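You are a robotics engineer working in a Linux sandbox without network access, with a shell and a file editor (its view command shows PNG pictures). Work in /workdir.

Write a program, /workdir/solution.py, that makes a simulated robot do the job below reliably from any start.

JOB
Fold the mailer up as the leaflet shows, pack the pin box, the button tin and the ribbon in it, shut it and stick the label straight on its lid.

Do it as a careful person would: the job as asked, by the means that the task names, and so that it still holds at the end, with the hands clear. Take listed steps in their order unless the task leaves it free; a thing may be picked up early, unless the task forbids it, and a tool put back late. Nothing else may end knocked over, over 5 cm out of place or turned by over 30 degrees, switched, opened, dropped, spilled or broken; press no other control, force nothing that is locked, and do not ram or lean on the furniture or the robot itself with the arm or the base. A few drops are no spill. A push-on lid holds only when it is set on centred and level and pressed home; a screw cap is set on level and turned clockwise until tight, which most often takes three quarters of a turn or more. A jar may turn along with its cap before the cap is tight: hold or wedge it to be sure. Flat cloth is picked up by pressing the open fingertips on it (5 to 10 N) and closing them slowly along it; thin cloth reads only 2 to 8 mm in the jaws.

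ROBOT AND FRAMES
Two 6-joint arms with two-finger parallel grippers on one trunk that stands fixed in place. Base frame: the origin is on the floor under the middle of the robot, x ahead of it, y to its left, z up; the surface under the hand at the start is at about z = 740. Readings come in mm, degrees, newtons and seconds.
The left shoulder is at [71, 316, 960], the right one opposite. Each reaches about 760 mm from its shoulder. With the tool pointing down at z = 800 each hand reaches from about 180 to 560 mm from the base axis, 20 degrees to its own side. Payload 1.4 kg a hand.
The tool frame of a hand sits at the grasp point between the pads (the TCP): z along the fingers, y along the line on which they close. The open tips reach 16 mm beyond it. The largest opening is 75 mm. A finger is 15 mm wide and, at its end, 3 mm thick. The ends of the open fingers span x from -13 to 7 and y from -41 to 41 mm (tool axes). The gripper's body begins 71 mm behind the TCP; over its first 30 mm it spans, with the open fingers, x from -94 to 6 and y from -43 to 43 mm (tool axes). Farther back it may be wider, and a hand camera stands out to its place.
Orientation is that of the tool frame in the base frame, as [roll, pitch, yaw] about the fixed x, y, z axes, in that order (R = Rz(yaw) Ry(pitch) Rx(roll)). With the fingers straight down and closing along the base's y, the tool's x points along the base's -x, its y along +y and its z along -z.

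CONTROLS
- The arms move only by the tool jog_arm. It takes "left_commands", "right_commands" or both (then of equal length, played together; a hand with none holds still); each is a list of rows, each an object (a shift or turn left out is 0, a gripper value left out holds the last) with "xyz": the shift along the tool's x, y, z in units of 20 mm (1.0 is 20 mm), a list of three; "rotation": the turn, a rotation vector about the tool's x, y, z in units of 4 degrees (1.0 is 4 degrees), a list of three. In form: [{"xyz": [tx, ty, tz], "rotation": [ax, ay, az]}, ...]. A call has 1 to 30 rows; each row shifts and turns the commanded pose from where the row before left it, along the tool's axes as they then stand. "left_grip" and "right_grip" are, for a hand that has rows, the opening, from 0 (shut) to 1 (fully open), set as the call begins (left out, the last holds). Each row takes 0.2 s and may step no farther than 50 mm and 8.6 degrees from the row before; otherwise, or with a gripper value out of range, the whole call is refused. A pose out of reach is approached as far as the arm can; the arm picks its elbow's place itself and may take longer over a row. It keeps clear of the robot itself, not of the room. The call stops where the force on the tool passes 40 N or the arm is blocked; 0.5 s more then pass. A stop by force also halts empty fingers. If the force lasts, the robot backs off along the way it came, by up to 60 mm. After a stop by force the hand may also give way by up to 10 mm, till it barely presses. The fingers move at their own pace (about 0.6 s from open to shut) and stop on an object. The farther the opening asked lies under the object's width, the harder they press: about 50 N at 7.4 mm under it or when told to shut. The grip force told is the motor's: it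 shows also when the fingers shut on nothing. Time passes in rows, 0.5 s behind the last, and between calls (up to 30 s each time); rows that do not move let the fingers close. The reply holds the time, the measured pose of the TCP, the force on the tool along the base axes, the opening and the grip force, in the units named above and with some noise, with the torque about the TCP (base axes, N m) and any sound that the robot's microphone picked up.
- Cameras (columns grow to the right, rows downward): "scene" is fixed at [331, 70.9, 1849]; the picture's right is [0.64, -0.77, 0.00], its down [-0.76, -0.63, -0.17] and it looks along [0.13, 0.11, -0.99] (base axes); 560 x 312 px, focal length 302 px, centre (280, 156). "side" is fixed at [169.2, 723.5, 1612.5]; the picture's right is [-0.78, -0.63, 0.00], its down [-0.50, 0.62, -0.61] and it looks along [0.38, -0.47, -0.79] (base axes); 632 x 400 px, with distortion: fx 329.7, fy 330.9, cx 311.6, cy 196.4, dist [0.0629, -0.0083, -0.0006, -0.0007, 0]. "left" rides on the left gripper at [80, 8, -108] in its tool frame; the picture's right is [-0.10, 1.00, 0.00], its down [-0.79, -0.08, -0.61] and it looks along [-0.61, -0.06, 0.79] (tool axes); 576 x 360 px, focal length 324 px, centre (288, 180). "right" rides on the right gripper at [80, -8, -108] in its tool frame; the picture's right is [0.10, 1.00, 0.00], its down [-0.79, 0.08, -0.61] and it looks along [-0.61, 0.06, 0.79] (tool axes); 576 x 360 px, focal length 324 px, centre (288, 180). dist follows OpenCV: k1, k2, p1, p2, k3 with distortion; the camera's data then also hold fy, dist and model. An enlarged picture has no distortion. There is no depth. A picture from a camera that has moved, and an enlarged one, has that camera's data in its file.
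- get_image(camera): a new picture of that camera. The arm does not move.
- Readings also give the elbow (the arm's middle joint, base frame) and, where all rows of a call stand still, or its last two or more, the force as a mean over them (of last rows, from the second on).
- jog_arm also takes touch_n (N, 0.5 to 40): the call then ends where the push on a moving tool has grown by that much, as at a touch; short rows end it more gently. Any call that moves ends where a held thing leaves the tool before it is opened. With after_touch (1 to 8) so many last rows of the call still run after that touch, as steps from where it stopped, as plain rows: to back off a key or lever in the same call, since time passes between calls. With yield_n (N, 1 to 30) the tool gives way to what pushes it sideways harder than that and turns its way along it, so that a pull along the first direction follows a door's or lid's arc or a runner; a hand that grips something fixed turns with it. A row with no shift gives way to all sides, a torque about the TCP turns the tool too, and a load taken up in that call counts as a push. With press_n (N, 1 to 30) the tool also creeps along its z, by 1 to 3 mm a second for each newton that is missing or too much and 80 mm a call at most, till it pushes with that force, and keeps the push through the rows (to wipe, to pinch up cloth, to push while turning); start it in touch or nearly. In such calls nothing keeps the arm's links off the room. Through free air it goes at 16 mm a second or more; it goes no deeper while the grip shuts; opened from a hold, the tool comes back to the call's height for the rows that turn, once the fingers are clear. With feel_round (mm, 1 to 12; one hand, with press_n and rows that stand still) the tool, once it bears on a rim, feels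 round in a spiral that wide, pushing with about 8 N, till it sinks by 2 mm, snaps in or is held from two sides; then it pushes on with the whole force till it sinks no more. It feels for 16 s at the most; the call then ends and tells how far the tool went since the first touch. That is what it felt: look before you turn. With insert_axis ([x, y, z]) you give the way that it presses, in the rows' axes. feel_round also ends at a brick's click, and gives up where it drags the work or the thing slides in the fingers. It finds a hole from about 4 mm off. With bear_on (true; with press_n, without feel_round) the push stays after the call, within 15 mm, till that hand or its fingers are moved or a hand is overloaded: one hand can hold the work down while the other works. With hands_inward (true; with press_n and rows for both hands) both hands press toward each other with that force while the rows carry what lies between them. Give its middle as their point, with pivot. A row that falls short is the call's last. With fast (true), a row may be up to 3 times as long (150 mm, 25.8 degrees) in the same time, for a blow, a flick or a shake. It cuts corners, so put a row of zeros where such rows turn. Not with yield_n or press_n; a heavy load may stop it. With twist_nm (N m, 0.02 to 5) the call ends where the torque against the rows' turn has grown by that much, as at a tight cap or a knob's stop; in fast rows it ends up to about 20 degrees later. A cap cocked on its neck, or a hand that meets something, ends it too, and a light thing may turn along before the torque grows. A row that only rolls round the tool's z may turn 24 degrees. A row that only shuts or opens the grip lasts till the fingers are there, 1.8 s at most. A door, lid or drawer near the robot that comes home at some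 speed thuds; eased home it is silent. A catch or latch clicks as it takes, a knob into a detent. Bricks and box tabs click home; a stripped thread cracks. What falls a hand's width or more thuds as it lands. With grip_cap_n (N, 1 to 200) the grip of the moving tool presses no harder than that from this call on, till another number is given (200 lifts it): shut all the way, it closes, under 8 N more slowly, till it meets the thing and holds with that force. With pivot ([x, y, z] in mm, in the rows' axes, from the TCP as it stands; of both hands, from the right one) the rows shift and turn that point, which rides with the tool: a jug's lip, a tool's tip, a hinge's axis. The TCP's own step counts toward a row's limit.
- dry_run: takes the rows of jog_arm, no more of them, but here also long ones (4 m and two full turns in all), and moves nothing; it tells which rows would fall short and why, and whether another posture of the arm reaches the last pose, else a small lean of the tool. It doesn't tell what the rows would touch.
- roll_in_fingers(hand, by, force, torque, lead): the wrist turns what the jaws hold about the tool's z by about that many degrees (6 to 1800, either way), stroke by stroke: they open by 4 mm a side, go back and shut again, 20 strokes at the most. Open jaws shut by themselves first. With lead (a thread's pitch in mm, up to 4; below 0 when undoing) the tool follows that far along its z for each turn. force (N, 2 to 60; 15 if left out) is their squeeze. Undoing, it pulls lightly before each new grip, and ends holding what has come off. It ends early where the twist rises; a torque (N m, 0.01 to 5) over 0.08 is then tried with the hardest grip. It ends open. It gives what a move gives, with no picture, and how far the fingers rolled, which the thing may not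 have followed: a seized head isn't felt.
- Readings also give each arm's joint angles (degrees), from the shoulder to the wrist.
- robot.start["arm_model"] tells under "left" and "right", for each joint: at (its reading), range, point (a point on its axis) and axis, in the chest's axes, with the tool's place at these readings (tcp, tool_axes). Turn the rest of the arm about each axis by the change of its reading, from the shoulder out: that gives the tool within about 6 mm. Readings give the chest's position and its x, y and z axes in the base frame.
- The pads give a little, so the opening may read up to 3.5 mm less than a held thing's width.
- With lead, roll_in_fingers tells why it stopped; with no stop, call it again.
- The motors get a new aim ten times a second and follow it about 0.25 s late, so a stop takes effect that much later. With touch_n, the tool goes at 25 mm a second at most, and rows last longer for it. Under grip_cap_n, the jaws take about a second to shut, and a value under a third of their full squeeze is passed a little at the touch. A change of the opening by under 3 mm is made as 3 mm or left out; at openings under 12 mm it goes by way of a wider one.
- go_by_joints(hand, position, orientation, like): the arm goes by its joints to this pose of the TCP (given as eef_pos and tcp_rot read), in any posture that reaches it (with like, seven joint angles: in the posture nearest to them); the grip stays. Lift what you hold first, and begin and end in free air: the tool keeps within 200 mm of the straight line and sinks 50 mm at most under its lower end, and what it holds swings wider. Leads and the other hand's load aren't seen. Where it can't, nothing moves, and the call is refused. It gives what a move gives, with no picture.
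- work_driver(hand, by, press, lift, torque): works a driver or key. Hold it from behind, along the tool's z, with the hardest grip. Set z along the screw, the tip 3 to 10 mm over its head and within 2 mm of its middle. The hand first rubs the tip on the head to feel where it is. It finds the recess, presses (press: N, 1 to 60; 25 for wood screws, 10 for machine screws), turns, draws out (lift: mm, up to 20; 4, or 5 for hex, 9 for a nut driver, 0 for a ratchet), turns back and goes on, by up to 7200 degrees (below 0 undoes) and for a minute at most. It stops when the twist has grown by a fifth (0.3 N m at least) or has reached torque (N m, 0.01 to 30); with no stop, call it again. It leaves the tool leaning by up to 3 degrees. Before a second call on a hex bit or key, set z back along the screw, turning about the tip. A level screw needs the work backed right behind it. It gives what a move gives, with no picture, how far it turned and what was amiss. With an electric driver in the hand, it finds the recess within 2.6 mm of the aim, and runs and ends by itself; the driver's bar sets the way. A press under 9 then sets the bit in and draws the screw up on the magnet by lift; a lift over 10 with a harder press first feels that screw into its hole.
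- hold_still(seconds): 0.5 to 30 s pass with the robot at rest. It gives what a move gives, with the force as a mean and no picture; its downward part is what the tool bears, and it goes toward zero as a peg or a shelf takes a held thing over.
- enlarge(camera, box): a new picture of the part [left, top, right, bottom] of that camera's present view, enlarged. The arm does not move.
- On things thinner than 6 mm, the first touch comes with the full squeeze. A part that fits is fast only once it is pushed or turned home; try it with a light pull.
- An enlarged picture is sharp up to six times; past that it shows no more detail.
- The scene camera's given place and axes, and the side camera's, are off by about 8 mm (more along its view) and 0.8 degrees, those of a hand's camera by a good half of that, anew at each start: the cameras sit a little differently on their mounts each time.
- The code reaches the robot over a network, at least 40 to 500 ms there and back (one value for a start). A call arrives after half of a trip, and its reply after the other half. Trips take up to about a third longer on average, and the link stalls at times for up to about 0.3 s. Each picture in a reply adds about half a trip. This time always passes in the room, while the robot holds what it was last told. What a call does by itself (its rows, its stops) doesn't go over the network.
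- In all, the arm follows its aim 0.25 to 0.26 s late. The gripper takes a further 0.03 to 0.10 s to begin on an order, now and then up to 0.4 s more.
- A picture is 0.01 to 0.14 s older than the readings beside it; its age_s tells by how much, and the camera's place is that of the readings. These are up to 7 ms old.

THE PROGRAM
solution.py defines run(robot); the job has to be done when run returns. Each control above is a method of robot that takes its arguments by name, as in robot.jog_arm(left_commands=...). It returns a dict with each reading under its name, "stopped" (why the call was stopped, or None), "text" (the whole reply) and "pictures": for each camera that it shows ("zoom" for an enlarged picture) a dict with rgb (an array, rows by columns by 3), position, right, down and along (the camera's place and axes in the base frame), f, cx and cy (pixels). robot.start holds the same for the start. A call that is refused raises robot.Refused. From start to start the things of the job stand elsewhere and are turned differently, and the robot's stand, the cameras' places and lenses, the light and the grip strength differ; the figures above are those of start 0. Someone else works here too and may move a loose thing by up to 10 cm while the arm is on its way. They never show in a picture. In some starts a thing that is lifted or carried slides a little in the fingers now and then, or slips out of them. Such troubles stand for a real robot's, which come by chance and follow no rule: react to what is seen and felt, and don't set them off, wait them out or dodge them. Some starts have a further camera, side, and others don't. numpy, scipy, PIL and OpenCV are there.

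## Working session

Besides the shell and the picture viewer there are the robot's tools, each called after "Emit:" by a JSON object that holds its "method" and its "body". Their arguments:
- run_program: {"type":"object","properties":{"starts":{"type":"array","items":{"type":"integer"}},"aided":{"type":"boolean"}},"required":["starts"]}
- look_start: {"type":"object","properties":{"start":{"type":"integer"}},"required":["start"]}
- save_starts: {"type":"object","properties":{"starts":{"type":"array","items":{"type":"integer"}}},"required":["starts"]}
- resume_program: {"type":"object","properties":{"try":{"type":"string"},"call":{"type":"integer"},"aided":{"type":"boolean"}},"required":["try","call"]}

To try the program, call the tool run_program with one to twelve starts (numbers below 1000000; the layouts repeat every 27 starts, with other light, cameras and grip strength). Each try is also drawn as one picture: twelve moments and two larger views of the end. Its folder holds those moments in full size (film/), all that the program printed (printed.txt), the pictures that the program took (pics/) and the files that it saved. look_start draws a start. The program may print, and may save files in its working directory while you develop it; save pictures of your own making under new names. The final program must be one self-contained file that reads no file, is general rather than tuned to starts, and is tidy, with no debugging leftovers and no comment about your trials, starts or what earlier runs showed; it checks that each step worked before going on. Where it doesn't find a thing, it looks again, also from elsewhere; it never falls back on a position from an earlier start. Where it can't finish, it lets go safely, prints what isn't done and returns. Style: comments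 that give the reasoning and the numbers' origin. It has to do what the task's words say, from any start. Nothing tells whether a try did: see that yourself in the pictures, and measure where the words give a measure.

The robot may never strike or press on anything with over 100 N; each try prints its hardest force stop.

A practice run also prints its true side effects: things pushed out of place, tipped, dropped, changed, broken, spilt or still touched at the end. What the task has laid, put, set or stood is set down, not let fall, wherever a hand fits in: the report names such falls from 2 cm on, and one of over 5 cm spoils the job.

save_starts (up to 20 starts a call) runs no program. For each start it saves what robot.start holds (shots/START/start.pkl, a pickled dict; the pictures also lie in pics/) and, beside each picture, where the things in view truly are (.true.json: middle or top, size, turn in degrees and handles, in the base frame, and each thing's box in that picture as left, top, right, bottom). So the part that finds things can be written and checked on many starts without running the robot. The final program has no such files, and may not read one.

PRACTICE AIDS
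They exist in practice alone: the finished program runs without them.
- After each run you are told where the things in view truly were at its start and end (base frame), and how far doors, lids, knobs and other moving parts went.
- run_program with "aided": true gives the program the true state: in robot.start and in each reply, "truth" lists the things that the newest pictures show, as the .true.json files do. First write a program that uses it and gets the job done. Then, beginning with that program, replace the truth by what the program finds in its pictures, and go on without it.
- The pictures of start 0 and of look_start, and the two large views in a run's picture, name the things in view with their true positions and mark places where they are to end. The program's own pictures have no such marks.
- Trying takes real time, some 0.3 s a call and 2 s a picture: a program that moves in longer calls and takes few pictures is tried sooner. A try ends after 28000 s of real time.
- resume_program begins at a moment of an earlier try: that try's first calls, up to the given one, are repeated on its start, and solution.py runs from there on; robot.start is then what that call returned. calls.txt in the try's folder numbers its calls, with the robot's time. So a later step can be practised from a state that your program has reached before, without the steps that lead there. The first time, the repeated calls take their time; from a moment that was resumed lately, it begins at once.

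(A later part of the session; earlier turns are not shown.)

```bash
cd /workdir && cat src/work.py
```

```text
# ---------------------------------------------------------------------------------------------- strokes
# A stroke is written for the mailer's right side, in its frame, and mirrored for the left. Each comes in several
# variants (mostly ways to lean the hand), and the one is taken that the arm reaches with the most room.

def lean(toward, tilt, camera):
    """Tool axes: fingers down, the camera's side at one heading, and then the hand leaned toward another."""
    return turn(way(toward + 90), tilt) @ axes(-Z, x=way(camera))


class Key:
    """One moment of a stroke. The inner face of one fingertip (finger: its side of the tool's y) is at point."""

    def __init__(self, point, R, width, finger=0, push=(0, 0, 0), angles=None):
        self.point, self.R, self.width, self.finger, self.push, self.angles = vec(*point), R, width, finger, vec(*push), angles or {}
        self.behind = 0                         # how far behind the fingertips the push acts
        self.carried = np.eye(4)                # where the hand has taken the mailer by then

    def moved(self, by, **changes):
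        key = copy.copy(self)
        key.__dict__.update(changes, point=self.point + by)
        return key

    def back(self, mm):
        return self.moved(-mm * self.R[:, 2], push=0 * Z)

    def placed(self, M, side):
        """The pose between the fingertips, the push, and where on the tool that acts."""
        M, flip, contact = M @ self.carried, vec(side, 1, 1), self.finger * self.width / 2 * Y
        T = pose(flip * (self.point - self.R @ contact), flip[:, None] * self.R * vec(1, side, 1))
        return M @ T, M[:3, :3] @ (flip * self.push), side * contact - self.behind * Z


class Stroke:
    """A variant of a stroke for one arm. make(**how) gives its keys; cost ranks it among the others."""

    def __init__(self, arm, side, make, how, cost, touch):
        self.arm, self.side, self.make, self.how, self.cost, self.touch = arm, side, make, how, cost, [on_side(name, side) for name in touch]
        self.shapes = []

    def keys(self):
        return self.make(**self.how)

    def revise(self, **how):
        self.keys = self.make(**self.how | how)


def variants(arms, make, touch, side=None, **ranges):
    """Strokes for all combinations of the ranges {name: {value: cost}}; side is each arm's own unless given."""
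    return [Stroke(arm, side or arm.side, make, dict(zip(ranges, values)), sum(r[v] for r, v in zip(ranges.values(), values)), touch)
            for arm in arms for values in itertools.product(*ranges.values())]


def around(best, step, below, above, cost=1.0):
    return {best + i * step: cost * abs(i) ** 1.3 for i in range(-below, above + 1)}


def crowding(spare):
    """Cost of having little room: none from 10 mm on, and steep where the margins are used up."""
    return 0.4 * max(0, 10 - spare) + 2 * max(0, -spare)


SWINGS = (40, -70, -35, 0)
NO_PLAN = (np.inf,)     # a plan is its score, the lower the better, followed by its strokes


def best_of(plans):
    return min(plans, key=lambda plan: plan[0], default=NO_PLAN)


def strokes_of(plan):
    if plan is NO_PLAN:
        raise Trouble('the hands have no room for it')
    note(f'{plan[0]:.1f}', *plan[1:]) #dev
    return plan[1:]


class Bench:
    """The robot, the mailer and the things around it."""

    def __init__(self, body):
        self.body, self.mailer, self.table = body, Mailer(HANDIEST), None      # where to aim the cameras till it is seen
        self.ground = TABLE + 90                # the hands stay above this till the things on the table have been found
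        self.span = (-380, 380)                 # in y; a wall may stand close beyond the trunk and the table, as far as that is seen
        self.things, self.packed = {}, {}       # those that are packed are kept in the mailer's frame
        self.holder = None                      # the stroke of a hand that has the mailer in its jaws

    def supposing(self, M=None, angles=None, **changes):
        """A copy to plan with, in which the mailer stands at M or has these angles."""
        other = copy.copy(self)
        other.__dict__.update(changes, mailer=Mailer(self.mailer.M if M is None else M, self.mailer.angles).folded(angles))
        return other

    def angle(self, name, side=1):
        return self.mailer.angles[on_side(name, side)]

    def expect(self, angles, side=1):
        self.mailer = self.mailer.folded(angles, side)

    def where(self, name):
        """A thing's pose when it was last seen, or None."""
        return self.mailer.M @ self.packed[name].T if name in self.packed else self.things[name].T if name in self.things else None

    def note_item(self, name, T):
        """An item has been seen at T; None while it is in a hand."""
        self.things.pop(name, None)
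        self.packed.pop(name, None)
        if T is not None and on_card(T):
            self.packed[name] = Thing(inv(self.mailer.M) @ T, ITEMS[name], 0)
        elif T is not None:
            self.things[name] = Thing(T, ITEMS[name], 6)
            self.widen(*T[1, 3] + (-100, 100))

    def on_top(self, x, y):
        return cv2.pointPolygonTest(self.table, (x, y), False) > 0

    def widen(self, *ys):
        self.span = min(*self.span, *ys), max(*self.span, *ys)

    def space(self, mailer, touch=(), other=None):
        packed = {name: apply(mailer.M, thing.points) for name, thing in self.packed.items()}
        return Space({name: thing.points for name, thing in self.things.items()} | packed, mailer, self.ground, self.span, touch, other)

    # ------------------------------------------------------------------ planning

    def examine(self, stroke, least):
        """Find the stroke's postures and the room that they leave; give up once it is under least."""
        arm, stroke.shapes, spare, q = stroke.arm, [], np.inf, None
        stroke.why = {} #dev
        for key in stroke.keys:
            T, push, contact = key.placed(self.mailer.M, stroke.side)
            q, left = arm.solve(T) if q is None else arm.follow(T, q)
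            spare = min(spare, 2 * arm.room(q) - 3 - 3 * left)
            why(stroke, reach=2 * arm.room(q) - 3 - 3 * left) #dev
            if spare >= least and np.linalg.norm(push) > 2:
                # The robot checks the posture that it is aimed at, which under a push lies far from the true one.
                aimed = arm.strained(q, push, contact)
                stroke.shapes.append(Shape(arm, aimed - arm.bend(aimed), key.width))
                spare = min(spare, stroke.shapes[-1].from_trunk() - 8, 2 * arm.room(aimed))
                why(stroke, aimtrunk=stroke.shapes[-1].from_trunk() - 8, aim=2 * arm.room(aimed)) #dev
            if spare >= least:
                stroke.shapes.append(Shape(arm, q, key.width))
                mailer = self.mailer.folded(key.angles, stroke.side).carried(key.carried)
                margins = self.space(mailer, stroke.touch).margins(stroke.shapes[-1])
                spare = min(spare, *margins.values())
                why(stroke, **margins) #dev
            if spare < least:
                break
        return spare

    def ranked(self, strokes, beside, count=1):
        """Plans for the best few of the strokes, while the other arm passes through the shapes beside[arm]."""
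        found = []
        for stroke in sorted(strokes, key=lambda stroke: stroke.cost):
            limit = found[count - 1][0] if len(found) >= count else 45
            if stroke.cost >= limit:
                break
            least = max(-6, np.interp(limit - stroke.cost, [0, 4, 52], [10, 0, -20]))      # the inverse of crowding
            spare = self.examine(stroke, least)
            for other in beside.get(stroke.arm, ()):
                if spare >= least:
                    spare = min([shape.from_arm(other) - 8 for shape in stroke.shapes] + [spare])
                    why(stroke, arm=min([shape.from_arm(other) - 8 for shape in stroke.shapes])) #dev
            if spare >= least:
                found = sorted(found + [(stroke.cost + crowding(spare), stroke)], key=lambda plan: plan[0])
        return found[:count]

    def plan(self, strokes):
        """The best of the strokes, with the other arm at rest."""
        return best_of(self.ranked(strokes, {self.body.other(arm): [Shape(arm, self.lookout(arm), 75)] for arm in self.body.arms}))

    def plan_pair(self, strokes, helpers):
        """One of the strokes, and one of helpers(other arm) to go with it."""
        best = NO_PLAN
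        for score, stroke in self.ranked(strokes, {}, 4):
            if score < best[0] - 2:
                other = self.body.other(stroke.arm)
                best = best_of([best] + [(score + extra, stroke, helper) for extra, helper in self.ranked(helpers(other), {other: stroke.shapes})])
        return best

    # ------------------------------------------------------------------ free air

    def travel(self, arm, q, width, load=0):
        """To the posture q, clear of everything known. Empty jaws go to width on the way."""
        arm.load = load
        try:
            other = self.body.other(arm)
            rows = self.space(self.mailer, other=Shape(other, other.aim_q, other.width)).route(arm, q, arm.width, width)
        finally:
            arm.load = 0
        if load:
            return self.body.play({arm: rows})
        if abs(width - 75 * arm.grip) > 1 and len(rows) > 1:
            self.body.play({arm: rows[:len(rows) // 2]})
            rows = rows[len(rows) // 2:]
        arm.grip = width / 75
        self.body.play({arm: rows}, grip_cap_n=200)

    def approach(self, stroke, load=0):
        """To the stroke's first key."""
        key = stroke.keys[0]
        q, left = stroke.arm.solve(key.placed(self.mailer.M, stroke.side)[0])
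        if left > 8:
            raise Trouble(f'the {stroke.arm.name} arm cannot reach its work')
        self.travel(stroke.arm, q, key.width, load)

    def lookout(self, arm):
        """High and to its own side, where an arm hides little from above and its camera sees the walls end on."""
        y = np.clip(0.6 * self.mailer.M[1, 3] - 490 * arm.side, self.span[0] + 20, self.span[1] - 20)
        return arm.watching(apply(self.mailer.M, (0, 30, 50)), vec(290, y, 1040))

    def parks(self, arm, *swings):
        """Postures with the hand drawn in high and swung inward by so many degrees, as far as there is room."""
        postures = [vec(swing, -15, 105, 82, 90, 0) for swing in swings]
        return [q for q in postures if min(self.space(self.mailer).margins(Shape(arm, q, 75)).values()) > 5]

    def rest(self, *arms):
        for arm in arms:
            q = self.lookout(arm)
            if sweep(q - arm.aim_q) > 45 or arm.grip < 1:
                self.travel(arm, q, 75)

    def back_off(self):
        """After a mishap: end every push, open the jaws a little and draw the hands back, the one that holds last."""
        holder, self.holder = self.holder, None
        for arm in sorted(self.body.arms, key=lambda arm: bool(holder) and arm is holder.arm):
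            T, rows = arm.now, [arm.q]
            if T[2, 3] < TABLE + 215:
                for mm in (0, 0, 0, 15, 30, 45, 60):
                    rows.append(arm.follow(shifted(T, mm * unit(Z / 3 - T[:3, 2])), rows[-1], lever=60)[0])
                arm.push = np.zeros(3)
                self.body.play({arm: rows[:3]})
                arm.grip = min(1, (arm.width + 14 * (arm.width > 1)) / 75)
                self.body.play({arm: rows})

    # ------------------------------------------------------------------ looking

    def see(self, cameras, loose=(), others=()):
        """Fit the mailer to new pictures; others are further likely states. Gives how far it was off, and how well it fits."""
        guesses = [self.mailer.folded(angles) for angles in ({}, *others)]
        pics = [self.body.close_up(camera, np.vstack([guess.points(PANELS) for guess in guesses])) for camera in cameras]
        self.mailer, share = RIM.search(guesses, pics, loose)
        surveyed(self, guesses, loose, pics, share) #dev
        return np.dot(gap(self.mailer.M, guesses[0].M), (1, 2)), share

    def survey(self, loose=(), others=()):
        """Look at the mailer from above and from both sides, till it is where the cameras were aimed."""
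        for _ in range(4):
            self.rest(*self.body.arms)
            angles = self.mailer.angles
            off, share = self.see(('scene', 'left', 'right'), loose, others)
            if off < 40 and share > 0.2:
                return
            self.mailer = Mailer(self.mailer.M, angles)
            loose = loose if share > 0.2 else RIM.names[1:]
        raise Trouble('the mailer cannot be made out')

    def viewpoints(self):
        """Names of cameras to try, one after the other, with the arms parked elsewhere in between."""
        yield 'scene'
        for swing in SWINGS:
            for arm in self.body.arms:
                for q in self.parks(arm, swing):
                    self.travel(arm, q, 75)
            yield from ('scene', 'left', 'right')

    def uncover(self, point):
        """Take an arm aside that hides the point from the scene camera."""
        for arm in self.body.arms:
            postures = [arm.aim_q, self.lookout(arm)] + self.parks(arm, *SWINGS[::-1])
            clear = [q for q in postures if not Shape(arm, q, 75).hides(point, self.body.overhead[:3, 3])]
            if clear and clear[0] is not arm.aim_q:
                self.travel(arm, clear[0], 75)

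    def standing(self, name, T):
        """The pose T, at the height of what the thing would lie on there."""
        def over(F, size):
            return (np.abs(apply(inv(F), T[:3, 3])[:2]) < vec(*size[:2]) / 2).all()
        on_board = 'board' not in self.things or over(self.things['board'].T, SIZES['board'])
        height = SIZES['feeder'][2] if name == 'label' else CARD if over(self.mailer.M, (186, 98)) else SIZES['board'][2] * on_board
        return shifted(on_table(*T[:2, 3], heading(T[:, 0])), height * Z)

    def inspect(self, name, camera, T, reach=14, sway=90):
        """The thing's pose if a close-up shows it near T and in T's plane, else None."""
        outline = Outline(name, self.body.close_up(camera, T[None, :3, 3], max(SIZES[name]) / 2 + reach + 15), T)
        x, score = outline.refine(np.zeros(3), reach, sway)
        inspected(self, name, camera, outline, x, score) #dev
        return outline.placed(x) if score > CLEARLY else None

    def find(self, name, likely=None):
        """A thing's pose: where it is likely to be, or else anywhere on the table."""
        def places(camera):
            if likely is not None:
                yield likely
            whole = Outline(name, self.body.look(camera), self.standing(name, on_table(520, 0, 0)))
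            yield from map(whole.placed, whole.candidates(350, 750))

        if likely is not None:
            self.uncover(likely[:3, 3])
        for camera in self.viewpoints():
            for T in places(camera):
                T = self.inspect(name, camera, self.standing(name, T))
                if T is not None:
                    return T
        raise Trouble(f'the {name} is nowhere to be seen')

    def begin(self, stroke, load=0):
        """To the stroke's first key, with the other arm out of the way. Someone may have moved the mailer meanwhile."""
        other, planned = self.body.other(stroke.arm), self.mailer
        self.rest(other)
        self.approach(stroke, load)
        off, _ = self.see(('scene', other.name))
        self.mailer = Mailer(self.mailer.M, planned.angles)
        if off > 10:
            raise Moved('the mailer was moved')
        self.mailer = planned

    # ------------------------------------------------------------------ at the work

    def go(self, stroke, *keys, mm=15, deg=6, squeeze=0, **options):
        """Along straight lines through the keys, with the jaws as the first has them."""
        arm = stroke.arm
        rows, A, q, push = [], arm.aim, arm.aim_q, arm.push
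        for key in keys:
            B, next_push, arm.contact = key.placed(self.mailer.M, stroke.side)
            d, a = gap(A, B)
            n = int(max(d / mm, a / deg, np.linalg.norm(next_push - push) / 5) * 0.999) + 1
            for t in np.arange(1, n + 1) / n:
                q, left = arm.follow(between(A, B, t), q)
                if left > 0.5:
                    q, left = arm.follow(between(A, B, t), q, lever=50)     # at a joint's end the hand leans a little instead
                if left > 8:
                    raise Trouble(f'the {arm.name} arm cannot reach its work')
                rows.append(np.r_[q, push + t * (next_push - push)])
            A, push = B, next_push
        arm.grip = max(0, keys[0].width - squeeze) / 75
        self.body.play({arm: rows}, **options)

    def poise(self, stroke, *keys, **options):
        """As go, but ending in free air and as exactly as the joints allow."""
        self.go(stroke, *keys, **options)
        self.body.settle(stroke.arm)

    def pinch(self, stroke, key):
        """Shut the jaws on card, which they read as 2 to 2.6 mm."""
        self.go(stroke, key, key, key, squeeze=CARD)
        if not 1 < stroke.arm.width < 6:
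            raise Trouble(f'the {stroke.arm.name} jaws missed the card')

    def insist(self, stroke, *keys, within=3, **options):
        """As go, against card that pushes back: at each key the push grows till the fingertip is there. True if it is."""
        extra = np.zeros(3)
        for key in keys:
            for _ in range(6):
                self.go(stroke, *[key.moved(0, push=key.push + extra)] * 2, mm=8, **options)
                frame = self.mailer.M[:3, :3] * vec(stroke.side, 1, 1)
                miss = (key.point - self.fingertip(stroke, key.finger)) * vec(0, 1, 1)
                if np.linalg.norm(miss) < within:
                    break
                extra += 0.8 * stroke.arm.force_for(frame @ miss) @ frame
                extra /= max(1, np.linalg.norm(extra) / 8)
            peek(self, f'{_} {key.point} {key.push + extra}', stroke, key.finger) #dev
            if np.linalg.norm(miss) > 3 * within:
                return False
        return True

    def fingertip(self, stroke, finger=0):
        """Where a fingertip is, in the stroke's own frame."""
        p = apply(stroke.arm.now, stroke.side * finger * stroke.arm.width / 2 * Y)
        return apply(inv(self.mailer.M), p) * vec(stroke.side, 1, 1)

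    def follow_holder(self):
        """The mailer goes where the hand that holds it goes."""
        held, now = self.holder.keys[3].placed(np.eye(4), self.holder.side)[0], self.holder.arm.now
        yaw = heading((now @ inv(held))[:, 1]) - 90
        self.mailer = Mailer(on_table(*(now[:3, 3] - turn(Z, yaw) @ held[:3, 3])[:2], yaw), self.mailer.angles)

    @contextlib.contextmanager
    def gripped(self, stroke):
        """One hand holds a panel meanwhile. The stroke's keys: above, around it, shut, and pressing down."""
        above, around_it, shut, upright = stroke.keys[:4]
        self.begin(stroke)
        self.poise(stroke, around_it)
        self.pinch(stroke, shut)
        self.holder = stroke
        self.go(stroke, upright, squeeze=CARD)
        self.expect(upright.angles)
        self.follow_holder()
        yield
        self.follow_holder()
        self.go(stroke, stroke.keys[2], squeeze=CARD)
        self.go(stroke, *[stroke.keys[1]] * 2, stroke.keys[0])
        self.holder = None
        self.expect(stroke.keys[0].angles)

    @contextlib.contextmanager
    def pressed(self, stroke):
        """One hand presses the mailer down meanwhile. The stroke's keys: above, near, in touch, and pressing."""
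        self.begin(stroke)
        self.poise(stroke, stroke.keys[1])
        self.go(stroke, *stroke.keys[2:4], mm=4)
        yield
        self.go(stroke, *stroke.keys[2::-1])
```

```bash
cd /workdir && cat src/move.py src/fold.py
```

```text
# ---------------------------------------------------------------------------------------------- holding and moving the mailer

LID_TOP = 62.0          # height of the shut lid
EFFORT = 5              # by how much a plan's score has to gain for a move of the mailer to be worth it


def by_front_wall(bench, arm, D=None, force=9):
    """The jaws take the front wall from above, stand it upright and press the mailer down by it, or take it along by D."""
    wall = PANELS['front wall']

    def make(u, tilt, rest=bench.angle('front wall')):
        def at(deg, width, force=0):
            point = apply(about(wall.hinge, wall.axis, deg), (u, -88, CARD / 2))
            return Key(point, turn(wall.axis, deg - 90) @ lean(0, tilt, 0), width, push=-force * Z, angles={'front wall': deg})
        keys = [at(rest, 36).back(55), at(rest, 36), at(rest, CARD), at(90, CARD, force)]
        return keys if D is None else keys + along(keys[3], D) + [key.moved(0, carried=D) for key in keys[1::-1]]

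    return variants([arm], make, ['front wall'], u=around(55, 10, 3, 1), tilt=around(42, 8, 4, 0, 2 if D is None else 0.5))


def along(key, D):
    return [key.moved(0, carried=between(np.eye(4), D, t)) for t in np.linspace(0, 1, 4)]


def by_pressing(bench, D, places, height):
    """Two fingertips press on level card and take it along by D: they grip it twice as well as the table does."""
    def make(u, toward, tilt):
        R = lean(toward, tilt, toward)
        down = Key((u, -8, height + 6 * abs(R[2, 0])), R, 56, angles={'floor': 0})
        keys = [down.back(45).moved((10 + bench.angle('floor')) * Z, angles={}), down.moved(8 * Z), down, down.moved(0, push=-10 * Z)]
        shift = apply(D, down.point) - down.point
        dragging = down.moved(0, push=keys[3].push + 4.5 * shift / max(np.linalg.norm(shift), 10))
        return keys + along(dragging, D) + [key.moved(0, carried=D) for key in keys[::-3]]

    headings = {base + off: abs(off) / 10 for base in (0, 180) for off in (0, -20, 20, -40, 40)}
    return variants(bench.body.arms, make, ['lid'] * (height > CARD), side=1, u=dict.fromkeys(places, 0), toward=headings, tilt=around(0, 15, 1, 2))


def move_toward(bench, goal):
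    """One leg of the way; pressing fingertips slip by a fifth of it, and must stay on their panel."""
    M, shut = bench.mailer.M, bench.angle('lid') > 80
    walled = bench.angle('front wall') > 50 and not shut
    most = 1 / max(1, *np.divide(gap(M, goal), (220, 45) if walled else (110, 35)))
    for share in (most, 0.6 * most, 0.3 * most):
        D = inv(M) @ between(M, goal, share)
        if walled:
            _, *strokes = bench.plan([stroke for arm in bench.body.arms for stroke in by_front_wall(bench, arm, D, 1)])
        else:
            _, *strokes = bench.plan(by_pressing(bench, D, (0,), LID_TOP) if shut else by_pressing(bench, D, (124, -124), CARD))
        for stroke in strokes:
            note(f'move {goal[:2, 3].round()} {heading(goal[:, 0]):.0f} x{share:.1f}', stroke) #dev
            if walled:
                with bench.gripped(stroke):
                    # Briskly: the back wall sinks by most of a degree for each second of sliding.
                    bench.go(stroke, *stroke.keys[5:8], squeeze=CARD, mm=40, deg=8)
            else:
                with bench.pressed(stroke):
                    bench.go(stroke, *stroke.keys[4:9], mm=12, deg=5)
                    bench.mailer = bench.mailer.carried(D)
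                bench.mailer = Mailer(between(M, goal, 0.85 * share), bench.mailer.angles)
            return
    raise Trouble('no hand has room to move the mailer')


def likely_places(bench, strokes):
    """Poses that the mailer can be slid to, first those that promise room for strokes like these (planned at HANDIEST)."""
    M, things = bench.mailer.M, cKDTree(np.vstack([thing.points for thing in bench.things.values()]))
    card = apply(inv(M), bench.mailer.points(PANELS))
    feet = cv2.convexHull(np.float32(card[(card[:, 2] < 25) & (card[:, 1] > -90), :2]))[:, 0]
    parts = [np.c_[shape.points()] for stroke in strokes for shape in stroke.shapes]
    hands = np.unique(12 * np.round(np.vstack(parts + [np.r_[HANDIEST[:3, 3], 0]]) / 12), axis=0)
    hands = hands[hands[:, 2] - hands[:, 3] < TABLE + 110]

    def room(pts, radii=0):
        return (np.minimum(things.query(pts, distance_upper_bound=80)[0], 80) - radii).min()

    def awkward(T):
        off = np.r_[T[:2, 3] - HANDIEST[:2, 3], heading(T[:, 0]) + 90] / (45, 170, 22)
        spare = room(apply(T @ inv(HANDIEST), hands[:, :3]), hands[:, 3]) - 15
        return off @ off + np.dot(gap(M, T), (1 / 100, 1 / 35)) + min(0.3 * crowding(spare), 9)

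    grid = [on_table(*x) for x in itertools.product(range(305, 486, 30), range(-280, 321, 40), range(-135, -44, 15))]
    tightest = min(18, room(apply(M, card)) - 2)
    for T in sorted(grid, key=awkward):
        if (room(apply(T, card)) > 22 and all(room(apply(between(M, T, t), card)) > tightest for t in np.arange(0.1, 1, 0.1))
                and all(bench.on_top(*apply(T, (*foot, 0))[:2]) for foot in feet)):
            yield T


def make_room(bench, plan, later=lambda T: 0):
    """The strokes of plan(bench). The mailer is moved first if they would have much more room elsewhere.

    later(T) is what a place will cost the steps that follow."""
    here = plan(bench)
    free = plan(bench.supposing(HANDIEST, things={})) if here[0] > EFFORT else here
    for _ in range(2):
        if here[0] < free[0] + EFFORT:
            break
        best = np.inf, None
        for n, T in zip(range(40), likely_places(bench, free[1:])):
            score = plan(bench.supposing(T))[0]
            if score < min(best[0], here[0] - EFFORT):
                best = best_of([best, (score + later(T), T, score)])
            if best[0] < free[0] + 1 + 0.5 * n:
                break
        print(f'  here {here[0]:.1f} free {free[0]:.1f} best {best[0]:.1f} after', n) #dev
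        if best[1] is None:
            break
        for _ in range(4):
            move_toward(bench, best[1])
            bench.survey()
            far, turned = gap(bench.mailer.M, best[1])
            if far < 25 and turned < 7:
                break
        here = plan(bench)
        if here[0] < best[2] + EFFORT:
            break
    return strokes_of(here)


class Step:
    """One thing to achieve: plan finds its strokes, do makes them, and done judges by what was seen afterwards."""
    tries = 4
    needs = ()          # steps that have to hold first
    loose = ()          # creases that may have any angle afterwards
    others = ()         # how several creases lie if it fails
    outcome = {}        # how they lie if it works
    following = ()      # steps that had better be done without moving the mailer again

    def __init__(self, bench, what):
        self.bench, self.what, self.made = bench, what, 0

    def attempt(self):
        self.do(*make_room(self.bench, self.plan, self.later))

    def later(self, T):
        here, free = self.bench.supposing(T, self.outcome), self.bench.supposing(HANDIEST, self.outcome, things={})
        for i, step in enumerate(self.following):
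            if not step.plan(here)[0] < step.plan(free)[0] + EFFORT - 1:
                return 0.8 * (len(self.following) - i)
            here, free = (bench.supposing(angles=step.outcome) for bench in (here, free))
        return 0

    def look(self):
        self.bench.survey(self.loose, self.others)

    def achieve(self):
        why, self.made = 'it did not stay', 0
        for _ in range(self.tries + 3):
            if self.done() or self.made >= self.tries:
                break
            for step in self.needs:
                step.achieve()
            announce(self) #dev
            try:
                self.attempt()
                self.made += 1
            except Trouble as trouble:
                print('  TROUBLE', trouble, whence(trouble)) #dev
                why, self.made = trouble, self.made + (not isinstance(trouble, Moved))
                self.bench.back_off()
            self.look()
        if not self.done():
            raise Trouble(f'could not {self.what} ({why})')


# ---------------------------------------------------------------------------------------------- folding

SIDE_PANELS = ['right outer wall', 'right wall top', 'right inner wall']
FARTHEST = 160          # a wall stays upright only if bent to its crease's end at 150 degrees; the hand leads by 10
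SETTING = 6             # seconds till a fold has set as far as it will
SPRING = 0.025          # N mm with which a crease pushes back, per mm of its length and degree past where it rests


def finger_toward(R, direction):
    return int(np.sign(R[:, 1] @ direction))


class Crease:
    """A panel's crease in a stroke's frame, at the place `along` it (u or v of the flat blank).

    A finger that comes from the side reaches `depth` mm past the panel's side edge."""

    def __init__(self, mailer, name, side, along, depth=0):
        panel, flip = PANELS[on_side(name, side)], vec(side, 1, 1)
        F = inv(mailer.M) @ mailer.frames[panel.parent]
        self.name, self.rest, self.spring, self.depth = name, mailer.angles[on_side(name, side)], SPRING * panel.length, depth
        self.point = flip * apply(F, panel.hinge + flip * np.abs(panel.axis) * along)
        self.flat, self.up = flip * (F[:3, :3] @ panel.out), flip * F[:3, 2]

    def outward(self, deg):
        return cos(deg) * self.flat + sin(deg) * self.up

    def standoff(self, deg, R):
        """From the middle of the card to between the tips of shut fingers that touch it."""
        x, y, z = self.outward(deg + 90) @ R
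        return CARD / 2 + max(max(6 * x, np.interp(back, FINGER_BACK, FINGER_HEEL) * x) + np.interp(back, FINGER_BACK, FINGER_THICK) * abs(y) - back * z
                              for back in (0, self.depth))

    def key(self, deg, radius, R, lean_on=0.0):
        """Shut fingers hold the panel at this angle. A crease gives way by half of what it is bent beyond 10 degrees."""
        force = self.spring * max(0, deg - max(self.rest, (deg - 10) / 2)) / radius
        point = self.point + radius * self.outward(deg) - self.standoff(deg, R) * self.outward(deg + 90)
        return Key(point, R, 0, 0, force * (self.outward(deg + 90) - lean_on * self.outward(deg)), {self.name: max(deg, self.rest)})

    def polar(self, point, R):
        """Angle of the panel and radius that fingertips at point stand for."""
        a, b = (point - self.point) @ self.flat, (point - self.point) @ self.up
        deg, radius = wrap(heading((a, b)) - 90) + 90, np.hypot(a, b)
        return deg + np.degrees(self.standoff(deg + 8, R) / radius), radius

    def urge(self, bench, stroke, key, deg):
        """From this key, push harder in small steps till the fingertips have the panel at deg, and let it set."""
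        for _ in range(7):
            bench.follow_holder()
            short = deg - self.polar(bench.fingertip(stroke), key.R)[0]
            if not 2 < short < 50:
                break
            key = key.moved(0, push=key.push + np.clip(short / 12, 0.25, 0.8) * self.outward(deg + 80))
            bench.go(stroke, key, key)
        bench.body.wait(SETTING)
        peek(bench, f'{_} est {deg - short:.0f}', stroke) #dev


def stays(deg):
    """What stays of a fold that was held for some seconds."""
    return 0.63 * (deg - 10)


class LiftEdge(Step):
    """Lift the edge of a small flat panel off the table, where nothing can get under it; on any one of the sides.

    One fingertip presses on the card behind the crease and the other stands on the table at the edge. The jaws close,
    but not so far that the first could slide over the crease, and the hand tips about it. A third of that stays."""

    def __init__(self, bench, name, v, sides):
        super().__init__(bench, 'lift the ' + on_side(name, sides[0]))
        self.name, self.v, self.sides, self.loose = name, v, sides, [on_side(name, side) for side in sides]
        self.edge = PANELS[name].shape[:, 0].max()
        self.length = self.edge - PANELS[name].at
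        self.span = min(self.length + 10, 64)

    def done(self):
        return any(lifted(self.bench, self.name, side) for side in self.sides)

    def plan(self, bench):
        def make(deg, tilt):
            R = turn(Y, 3) @ lean(-90, tilt, -90)
            pivot, inner = vec(self.edge - self.span, self.v, CARD + 6 * sin(abs(tilt))), finger_toward(R, -X)
            down = Key(pivot - 7 * X, R, self.span + 11, inner)
            tipped = [Key(pivot - 2 * X, turn(Y, -a) @ R, self.span, inner, -20 * Z, {self.name: a}) for a in np.linspace(0, deg, 4)]
            return [down.moved(45 * Z), down.moved(5 * Z), down.moved(0, push=-3 * Z)] + tipped + [tipped[-1].back(25).moved(25 * Z, width=75)]

        ranges = dict(deg=around(60 if self.length < 50 else 50, 7, 3, 0, 2), tilt=around(0, 8, 1, 3, 1.5))
        return bench.plan([stroke for side in self.sides for stroke in variants(bench.body.arms, make, [self.name], side, **ranges)])

    def do(self, stroke):
        bench, (_, near, down, *tipped, away) = self.bench, stroke.keys
        bench.begin(stroke)
        bench.poise(stroke, near)
        bench.go(stroke, down, mm=2)
        bench.go(stroke, *[tipped[0].moved(0, push=down.push)] * 2, grip_cap_n=13)
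        bench.go(stroke, tipped[0])
        bench.go(stroke, tipped[0], *tipped, deg=12, mm=40, squeeze=self.span - self.length + 5, fast=True)
        peek(bench, 'tipped', stroke, down.finger) #dev
        bench.go(stroke, tipped[-1].moved(0, width=75, push=0 * Z), away, grip_cap_n=200)
        bench.expect({self.name: 20}, stroke.side)


def lifted(bench, name, side):
    """Is the panel's free edge high enough for a fingertip to get under it?"""
    name = on_side(name, side)
    edge = PANELS[name].shape[side * PANELS[name].shape[:, 0] > np.abs(PANELS[name].shape[:, 0]).max() - 1].mean(0)
    return apply(bench.mailer.frames[name], edge)[2] > TABLE + 10


def by_ear(name, deg, ear_deg, slant, camera):
    """The jaws hold a wall's ear, coming from slant degrees above the ear's own direction."""
    f, ear = PANELS[name].out[1], 'right ' + name.replace('wall', 'ear')
    angles = {'floor': 0, name: deg, ear: ear_deg}
    F = about(PANELS[name].hinge, PANELS[name].axis, deg) @ about(PANELS[ear].hinge, PANELS[ear].axis, ear_deg)
    return Key(apply(F, (110, f * 85, CARD / 2)), F[:3, :3] @ axes(-way(f * slant), camera * f * way(f * slant - 90)), CARD,
               push=-np.interp(deg, [100, 130, 155], [4, 7, 11]) * Z, angles=angles)


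def wall_stroke(bench, name, arm, slant, camera):
    """How far one grip can take a wall. The ear's crease is a free joint on the way: bend it as the arm needs."""
    touch = [name, 'right ' + name.replace('wall', 'ear')]
    rest, ear_rest = (bench.angle(part, arm.side) for part in touch)
    rest -= bench.angle('floor')            # a tipped floor comes down as the back wall is lifted

    def opened(held, lying):
        """Turned as they will hold the ear, but centred on it as it lies, and the lower finger above the table."""
        key, card = (by_ear(name, *degs, slant, camera) for degs in (held, lying))
        key = card.moved(15 * (key.R - card.R)[:, 2], R=key.R, width=48, push=0 * Z)
        key.point[2] = max(key.point[2], 4 + 24 * abs(key.R[2, 1]))
        return [key.moved(42 * turn(PANELS[name].axis, lying[0]) @ vec(cos(lying[1]), 0, sin(lying[1]))), key]

    def fits(*keys, touch=touch):
        return bench.examine(Stroke(arm, arm.side, lambda: keys, {}, 0, touch), 3) >= 3

    for cost, deg, ear_deg in sorted((late / 5 + abs(bent) / 15, rest + late, ear_rest + bent) for late in (0, 6, 12) for bent in (0, 12, -12, 24, -24)):
        # Only where the wall still lies flat may the lower finger wedge the ear up on its way in.
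        if fits(by_ear(name, deg, ear_deg, slant, camera)) and fits(*opened((deg, ear_deg), (rest, ear_rest)), touch=touch if rest < 15 else ()):
            break
    else:
        return None
    path = [(deg, ear_deg)]
    for deg in np.linspace(deg, FARTHEST, int((FARTHEST - deg) / 9) + 2)[1:]:
        # Past upright the ear's lower edge meets the flat side wall unless the ear is bent back.
        most = np.interp(deg, [85, 100, 126, 155], [65, 14, -2, -48])
        wish = min(most - 4, np.interp(deg, [90, 155], [ear_rest, -52]))
        steps = sorted(path[-1][1] + vec(0, 7, -7, 14, -14, -20), key=lambda ear_deg: abs(ear_deg - wish))
        ear_deg = next((e for e in steps if -70 < e < most and fits(by_ear(name, deg, e, slant, camera))), None)
        if ear_deg is None:
            break
        path.append((deg, ear_deg))
    home = [step for step in path if step[0] > stays(path[-1][0]) - 3][::-1]
    keys = opened(path[0], (rest, ear_rest)) + [by_ear(name, *step, slant, camera) for step in path + home] + opened(home[-1], home[-1])[::-1]
    stroke = Stroke(arm, arm.side, lambda: keys, {}, cost + (FARTHEST - path[-1][0]) / 4, touch)
    stroke.info = slant, camera, np.array(path)[[0, -1]].T.round() #dev
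    return stroke if stays(path[-1][0]) > min(rest + 6, 88) else None


class FoldWall(Step):
    """The jaws take a wall by an ear and turn it about its crease, which needs no second hand, but several grips."""
    tries = 7

    def __init__(self, bench, name, wish, enough):
        super().__init__(bench, 'fold up the ' + name)
        self.name, self.ear, self.wish, self.enough = name, 'right ' + name.replace('wall', 'ear'), wish, enough
        self.needs = [LiftEdge(bench, self.ear, 75 * PANELS[name].out[1], (1, -1))]
        self.loose = [name, self.ear, on_side(self.ear, -1), 'back wall', 'lid']

    def done(self):
        return self.bench.angle(self.name) - self.bench.angle('floor') >= max(self.enough, self.wish - 2 * max(0, self.made - 1))

    def plan(self, bench):
        arms = [arm for arm in bench.body.arms if lifted(bench, self.ear, arm.side)]
        return bench.plan(filter(None, [wall_stroke(bench, self.name, arm, slant, camera) for arm in arms for slant in range(0, 66, 8) for camera in (1, -1)]))

    def do(self, stroke):
        bench, keys = self.bench, stroke.keys
        top = int(np.argmax([key.angles[self.name] for key in keys]))
        bench.begin(stroke)
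        bench.poise(stroke, keys[1])
        bench.pinch(stroke, keys[2].moved(0, push=-Z))
        bench.go(stroke, *keys[2:top + 1], squeeze=CARD)
        bench.body.wait(SETTING)
        peek(bench, 'held', stroke) #dev
        bench.go(stroke, *keys[top:-2], squeeze=CARD)
        bench.go(stroke, keys[-2], *keys[-2:])
        bench.expect({**keys[-1].angles, self.name: min(90, stays(keys[top].angles[self.name]))}, stroke.side)


def lid_frame(lid, flap=0, wall=90):
    """The tuck flap's frame; with the flap straight, that is the lid's too."""
    return functools.reduce(np.dot, [about(PANELS[name].hinge, PANELS[name].axis, deg) for name, deg in (('back wall', wall), ('lid', lid), ('tuck flap', flap))])


def by_flap(u, v, slant, lid, flap, wall=90):
    """The jaws hold the flap from its free edge, slanting to their own side, their tips at u, v of the flat blank."""
    F = lid_frame(lid, flap, wall)
    return Key(apply(F, (u, v, CARD / 2)), F[:3, :3] @ axes(-way(90 - slant), way(-slant)), CARD, angles={'back wall': wall, 'lid': lid, 'tuck flap': flap})


def by_lid(bench, arm, lid, force):
    """The jaws reach over the straight flap down to the lid, hold that at this angle and press the mailer down by it."""
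    def make(u, slant):
        shut = by_flap(u, 195, slant, rest, 0, wall)
        opened = shut.moved(0, width=40)
        return [opened.back(85), opened, shut, by_flap(u, 195, slant, lid, 0).moved(0, push=-force * Z)]

    rest, wall = bench.angle('lid'), bench.angle('back wall')
    return variants([arm], make, ['lid', 'tuck flap'], u=around(55, 10, 2, 1), slant=around(25, 10, 2, 4, 0.3))


class FoldEar(Step):
    """Shut fingers sweep an ear in. The other hand holds the ear's wall, which the least outward force would unfold."""
    MOST = 146

    def __init__(self, bench, arm, name):
        super().__init__(bench, 'fold in the ' + on_side(name, arm.side))
        self.arm, self.name, self.wall = arm, name, PANELS[name].parent
        self.loose, self.outcome = [on_side(name, arm.side), self.wall], {on_side(name, arm.side): stays(self.MOST)}
        self.along = 59 * PANELS[self.wall].out[1]      # low down, where a push has little hold on the wall

    def done(self):
        return self.bench.angle(self.name, self.arm.side) > 80 - 3 * self.made

    def plan(self, bench):
        front, held = self.wall == 'front wall', bench.supposing(angles={self.wall: 90})
        crease = Crease(held.mailer, self.name, self.arm.side, self.along)

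        def make(toward, tilt):
            R = lean(toward, tilt, toward - 90)
            behind = crease.key(crease.rest, 36, R).moved(-14 * crease.outward(crease.rest + 90))
            sweep = [crease.key(deg, 37, R, lean_on=-np.interp(deg, [90, 125], [0, 0.4 * front])) for deg in np.linspace(crease.rest, self.MOST - 8, 7)]
            sweep = [key.moved(0, push=0.75 * key.push - 0.2 * np.linalg.norm(key.push) * Z) for key in sweep]
            home = [crease.key(deg, radius, R).moved(0, push=0 * Z, angles={self.name: max(deg, 85)}) for deg, radius in ((120, 37), (90, 38), (60, 43))]
            return [behind.moved(40 * X + 20 * Z), behind] + sweep + home + [home[-1].back(50)]

        strokes = variants([self.arm], make, [self.name], toward=around(-17 if front else -41, 4, 3, 2, 0.3), tilt=around(50, 3, 4, 0, 0.5))
        return held.plan_pair(strokes, lambda arm: by_front_wall(bench, arm) if front else by_lid(bench, arm, bench.angle('lid'), 5))

    def do(self, stroke, holder):
        bench, keys = self.bench, stroke.keys
        with bench.gripped(holder):
            bench.approach(stroke)
            bench.poise(stroke, keys[1])
            bench.go(stroke, *keys[2:9], mm=10)
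            Crease(bench.mailer, self.name, stroke.side, self.along).urge(bench, stroke, keys[8], self.MOST)
            bench.go(stroke, *keys[9:], mm=10)
            bench.expect(self.outcome)


class RaiseSide(Step):
    """Shut fingers get under the inner wall's edge, work on to the outer wall and push that upright.

    They stay low and advance between two lifts, unloaded: a fingertip that sticks to the inner wall only curls that up."""

    def __init__(self, bench, arm):
        super().__init__(bench, f'raise the {arm.name} side')
        self.arm, self.loose = arm, [on_side(name, arm.side) for name in SIDE_PANELS[::2]]
        self.needs, self.outcome = [LiftEdge(bench, SIDE_PANELS[2], -28, [arm.side])], {self.loose[0]: 50}

    def done(self):
        return self.bench.angle(SIDE_PANELS[0], self.arm.side) > 38

    def plan(self, bench):
        def make(toward, tilt, v):
            R, crease = lean(toward, tilt, toward - 90), Crease(bench.mailer, SIDE_PANELS[0], self.arm.side, v)
            keys = [Key((u, v, z), R, 0) for u, z in ((240, 55), (230, 5), (198, 5), (190, 18), (168, 4), (159, 16), (140, 8))]
            keys += [crease.key(deg, 42, R) for deg in (45, 65, 80, 90)]
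            return keys + [Key((u, v, z), R, 0, angles={SIDE_PANELS[0]: 50}) for u, z in ((150, 45), (190, 90))]

        strokes = variants([self.arm], make, SIDE_PANELS, toward=around(0, 15, 2, 2), tilt=around(55, 6, 3, 0, 1.5), v=around(0, 12, 2, 0))
        return bench.supposing(angles={'front wall': 90}).plan_pair(strokes, functools.partial(by_front_wall, bench, force=13))

    def do(self, stroke, holder):
        bench, keys = self.bench, stroke.keys
        with bench.gripped(holder):
            bench.approach(stroke)
            bench.poise(stroke, keys[1])
            bench.go(stroke, *keys[2:-2], mm=6)
            bench.body.wait(4)
            peek(bench, f'{keys[-3].point}', stroke) #dev
            bench.go(stroke, *keys[-2:])
            bench.expect(self.outcome)


def straddle(outer, top, inner, height, radius, force, pitch, v):
    """One fingertip on the outer wall at this height, the other on the inner wall at this radius."""
    angles = dict(zip(SIDE_PANELS, (outer, top, inner)))
    frames = Mailer(np.eye(4), angles).frames
    a, b = (apply(frames[name], vec(PANELS[name].at + r, 0, 0)) for name, r in ((SIDE_PANELS[0], height), (SIDE_PANELS[2], radius)))
    R = turn(Y, heading((a[0] - b[0], b[2] - a[2]))) @ lean(-90, pitch, -90)
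    return Key((a + b) / 2 + v * Y, R, np.linalg.norm(a - b), angles=angles, push=-force * Z)


LATCHED = dict(zip(SIDE_PANELS + ['right front ear', 'right back ear', 'front wall', 'back wall'], (90, 80, 100, 90, 90, 90, 90)))


class RollSide(Step):
    """One fingertip backs the outer wall while the other takes the inner wall over and down.

    That leaves the tab above its slot, as the narrow wall top bends less than the inner wall. So the palm presses on
    the wall top, and the hand twists till the inner fingertip has the tab home; shut jaws would hold it back."""
    SPRUNG = dict(zip(SIDE_PANELS, (52, 36, 66)))       # what stays if the tab does not catch

    def __init__(self, bench, arm):
        super().__init__(bench, f'roll the {arm.name} inner wall over')
        self.arm, self.needs = arm, [RaiseSide(bench, arm)]
        self.others = [{on_side(name, arm.side): deg for name, deg in angles.items()} for angles in (LATCHED, self.SPRUNG)]

    def done(self):
        outer, top, inner = (self.bench.angle(name, self.arm.side) for name in SIDE_PANELS)
        return outer > 80 and top + inner > 160

    @staticmethod
    def pressing(twist, force, lift=0, width=15):
        T = about(vec(89.5, 0, 65), Y, -twist) @ pose(vec(89.5, 25, 12 + lift), lean(-90, 44, -90))
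        return Key(T[:3, 3], T[:3, :3], width, push=-force * Z, angles=LATCHED).moved(0, behind=PALM)

    def plan(self, bench):
        def make(pitch, v):
            keys = [straddle(*step, pitch, v) for step in (
                (80, 10, 40, 48, 40, 0), (83, 30, 60, 48, 40, 2), (85, 45, 75, 46, 40, 2), (86, 55, 90, 33, 40, 3), (88, 65, 100, 22, 42, 3))]
            pressed = [self.pressing(7, 16), self.pressing(0, 0, 10, 40), self.pressing(0, 0, 70, 40)]
            return [keys[0].moved(by * X, angles={}) for by in (110, 60)] + keys + pressed

        strokes = variants([self.arm], make, list(LATCHED)[:5], pitch=around(42, 6, 4, 0), v=around(15, 8, 3, 0))
        return bench.supposing(angles={'front wall': 90}).plan_pair(strokes, functools.partial(by_front_wall, bench))

    def latch(self, stroke):
        """True once the tab is heard to click."""
        bench, pressing = self.bench, self.pressing
        for force in (15, 18, 20):
            bench.go(stroke, *[pressing(0, 0, 8)] * 3)
            bench.go(stroke, pressing(-3, 4), *[pressing(-3, 10)] * 3, *[pressing(0, force)] * 5, mm=3)
            for twist in (6, 12, 16, 16, 8, 18):
                if 'click' not in bench.body.heard:
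                    bench.go(stroke, *[pressing(twist, force)] * 4, deg=2)
            peek(bench, f'{force}', stroke) #dev
            bench.go(stroke, pressing(4, 0), pressing(0, 0, 4))
            if 'click' in bench.body.heard:
                return True
        return False

    def do(self, stroke, holder):
        bench, (*rolling, _, opened, away) = self.bench, stroke.keys
        with bench.gripped(holder):
            bench.approach(stroke)
            bench.body.heard = ''
            for key in rolling[2:]:
                bench.go(stroke, key, mm=8)
            latched = self.latch(stroke)
            bench.go(stroke, opened, opened, away)
            bench.expect(LATCHED if latched else self.SPRUNG, stroke.side)
            if latched:     # the front wall now stays upright
                holder.revise(rest=90)
```

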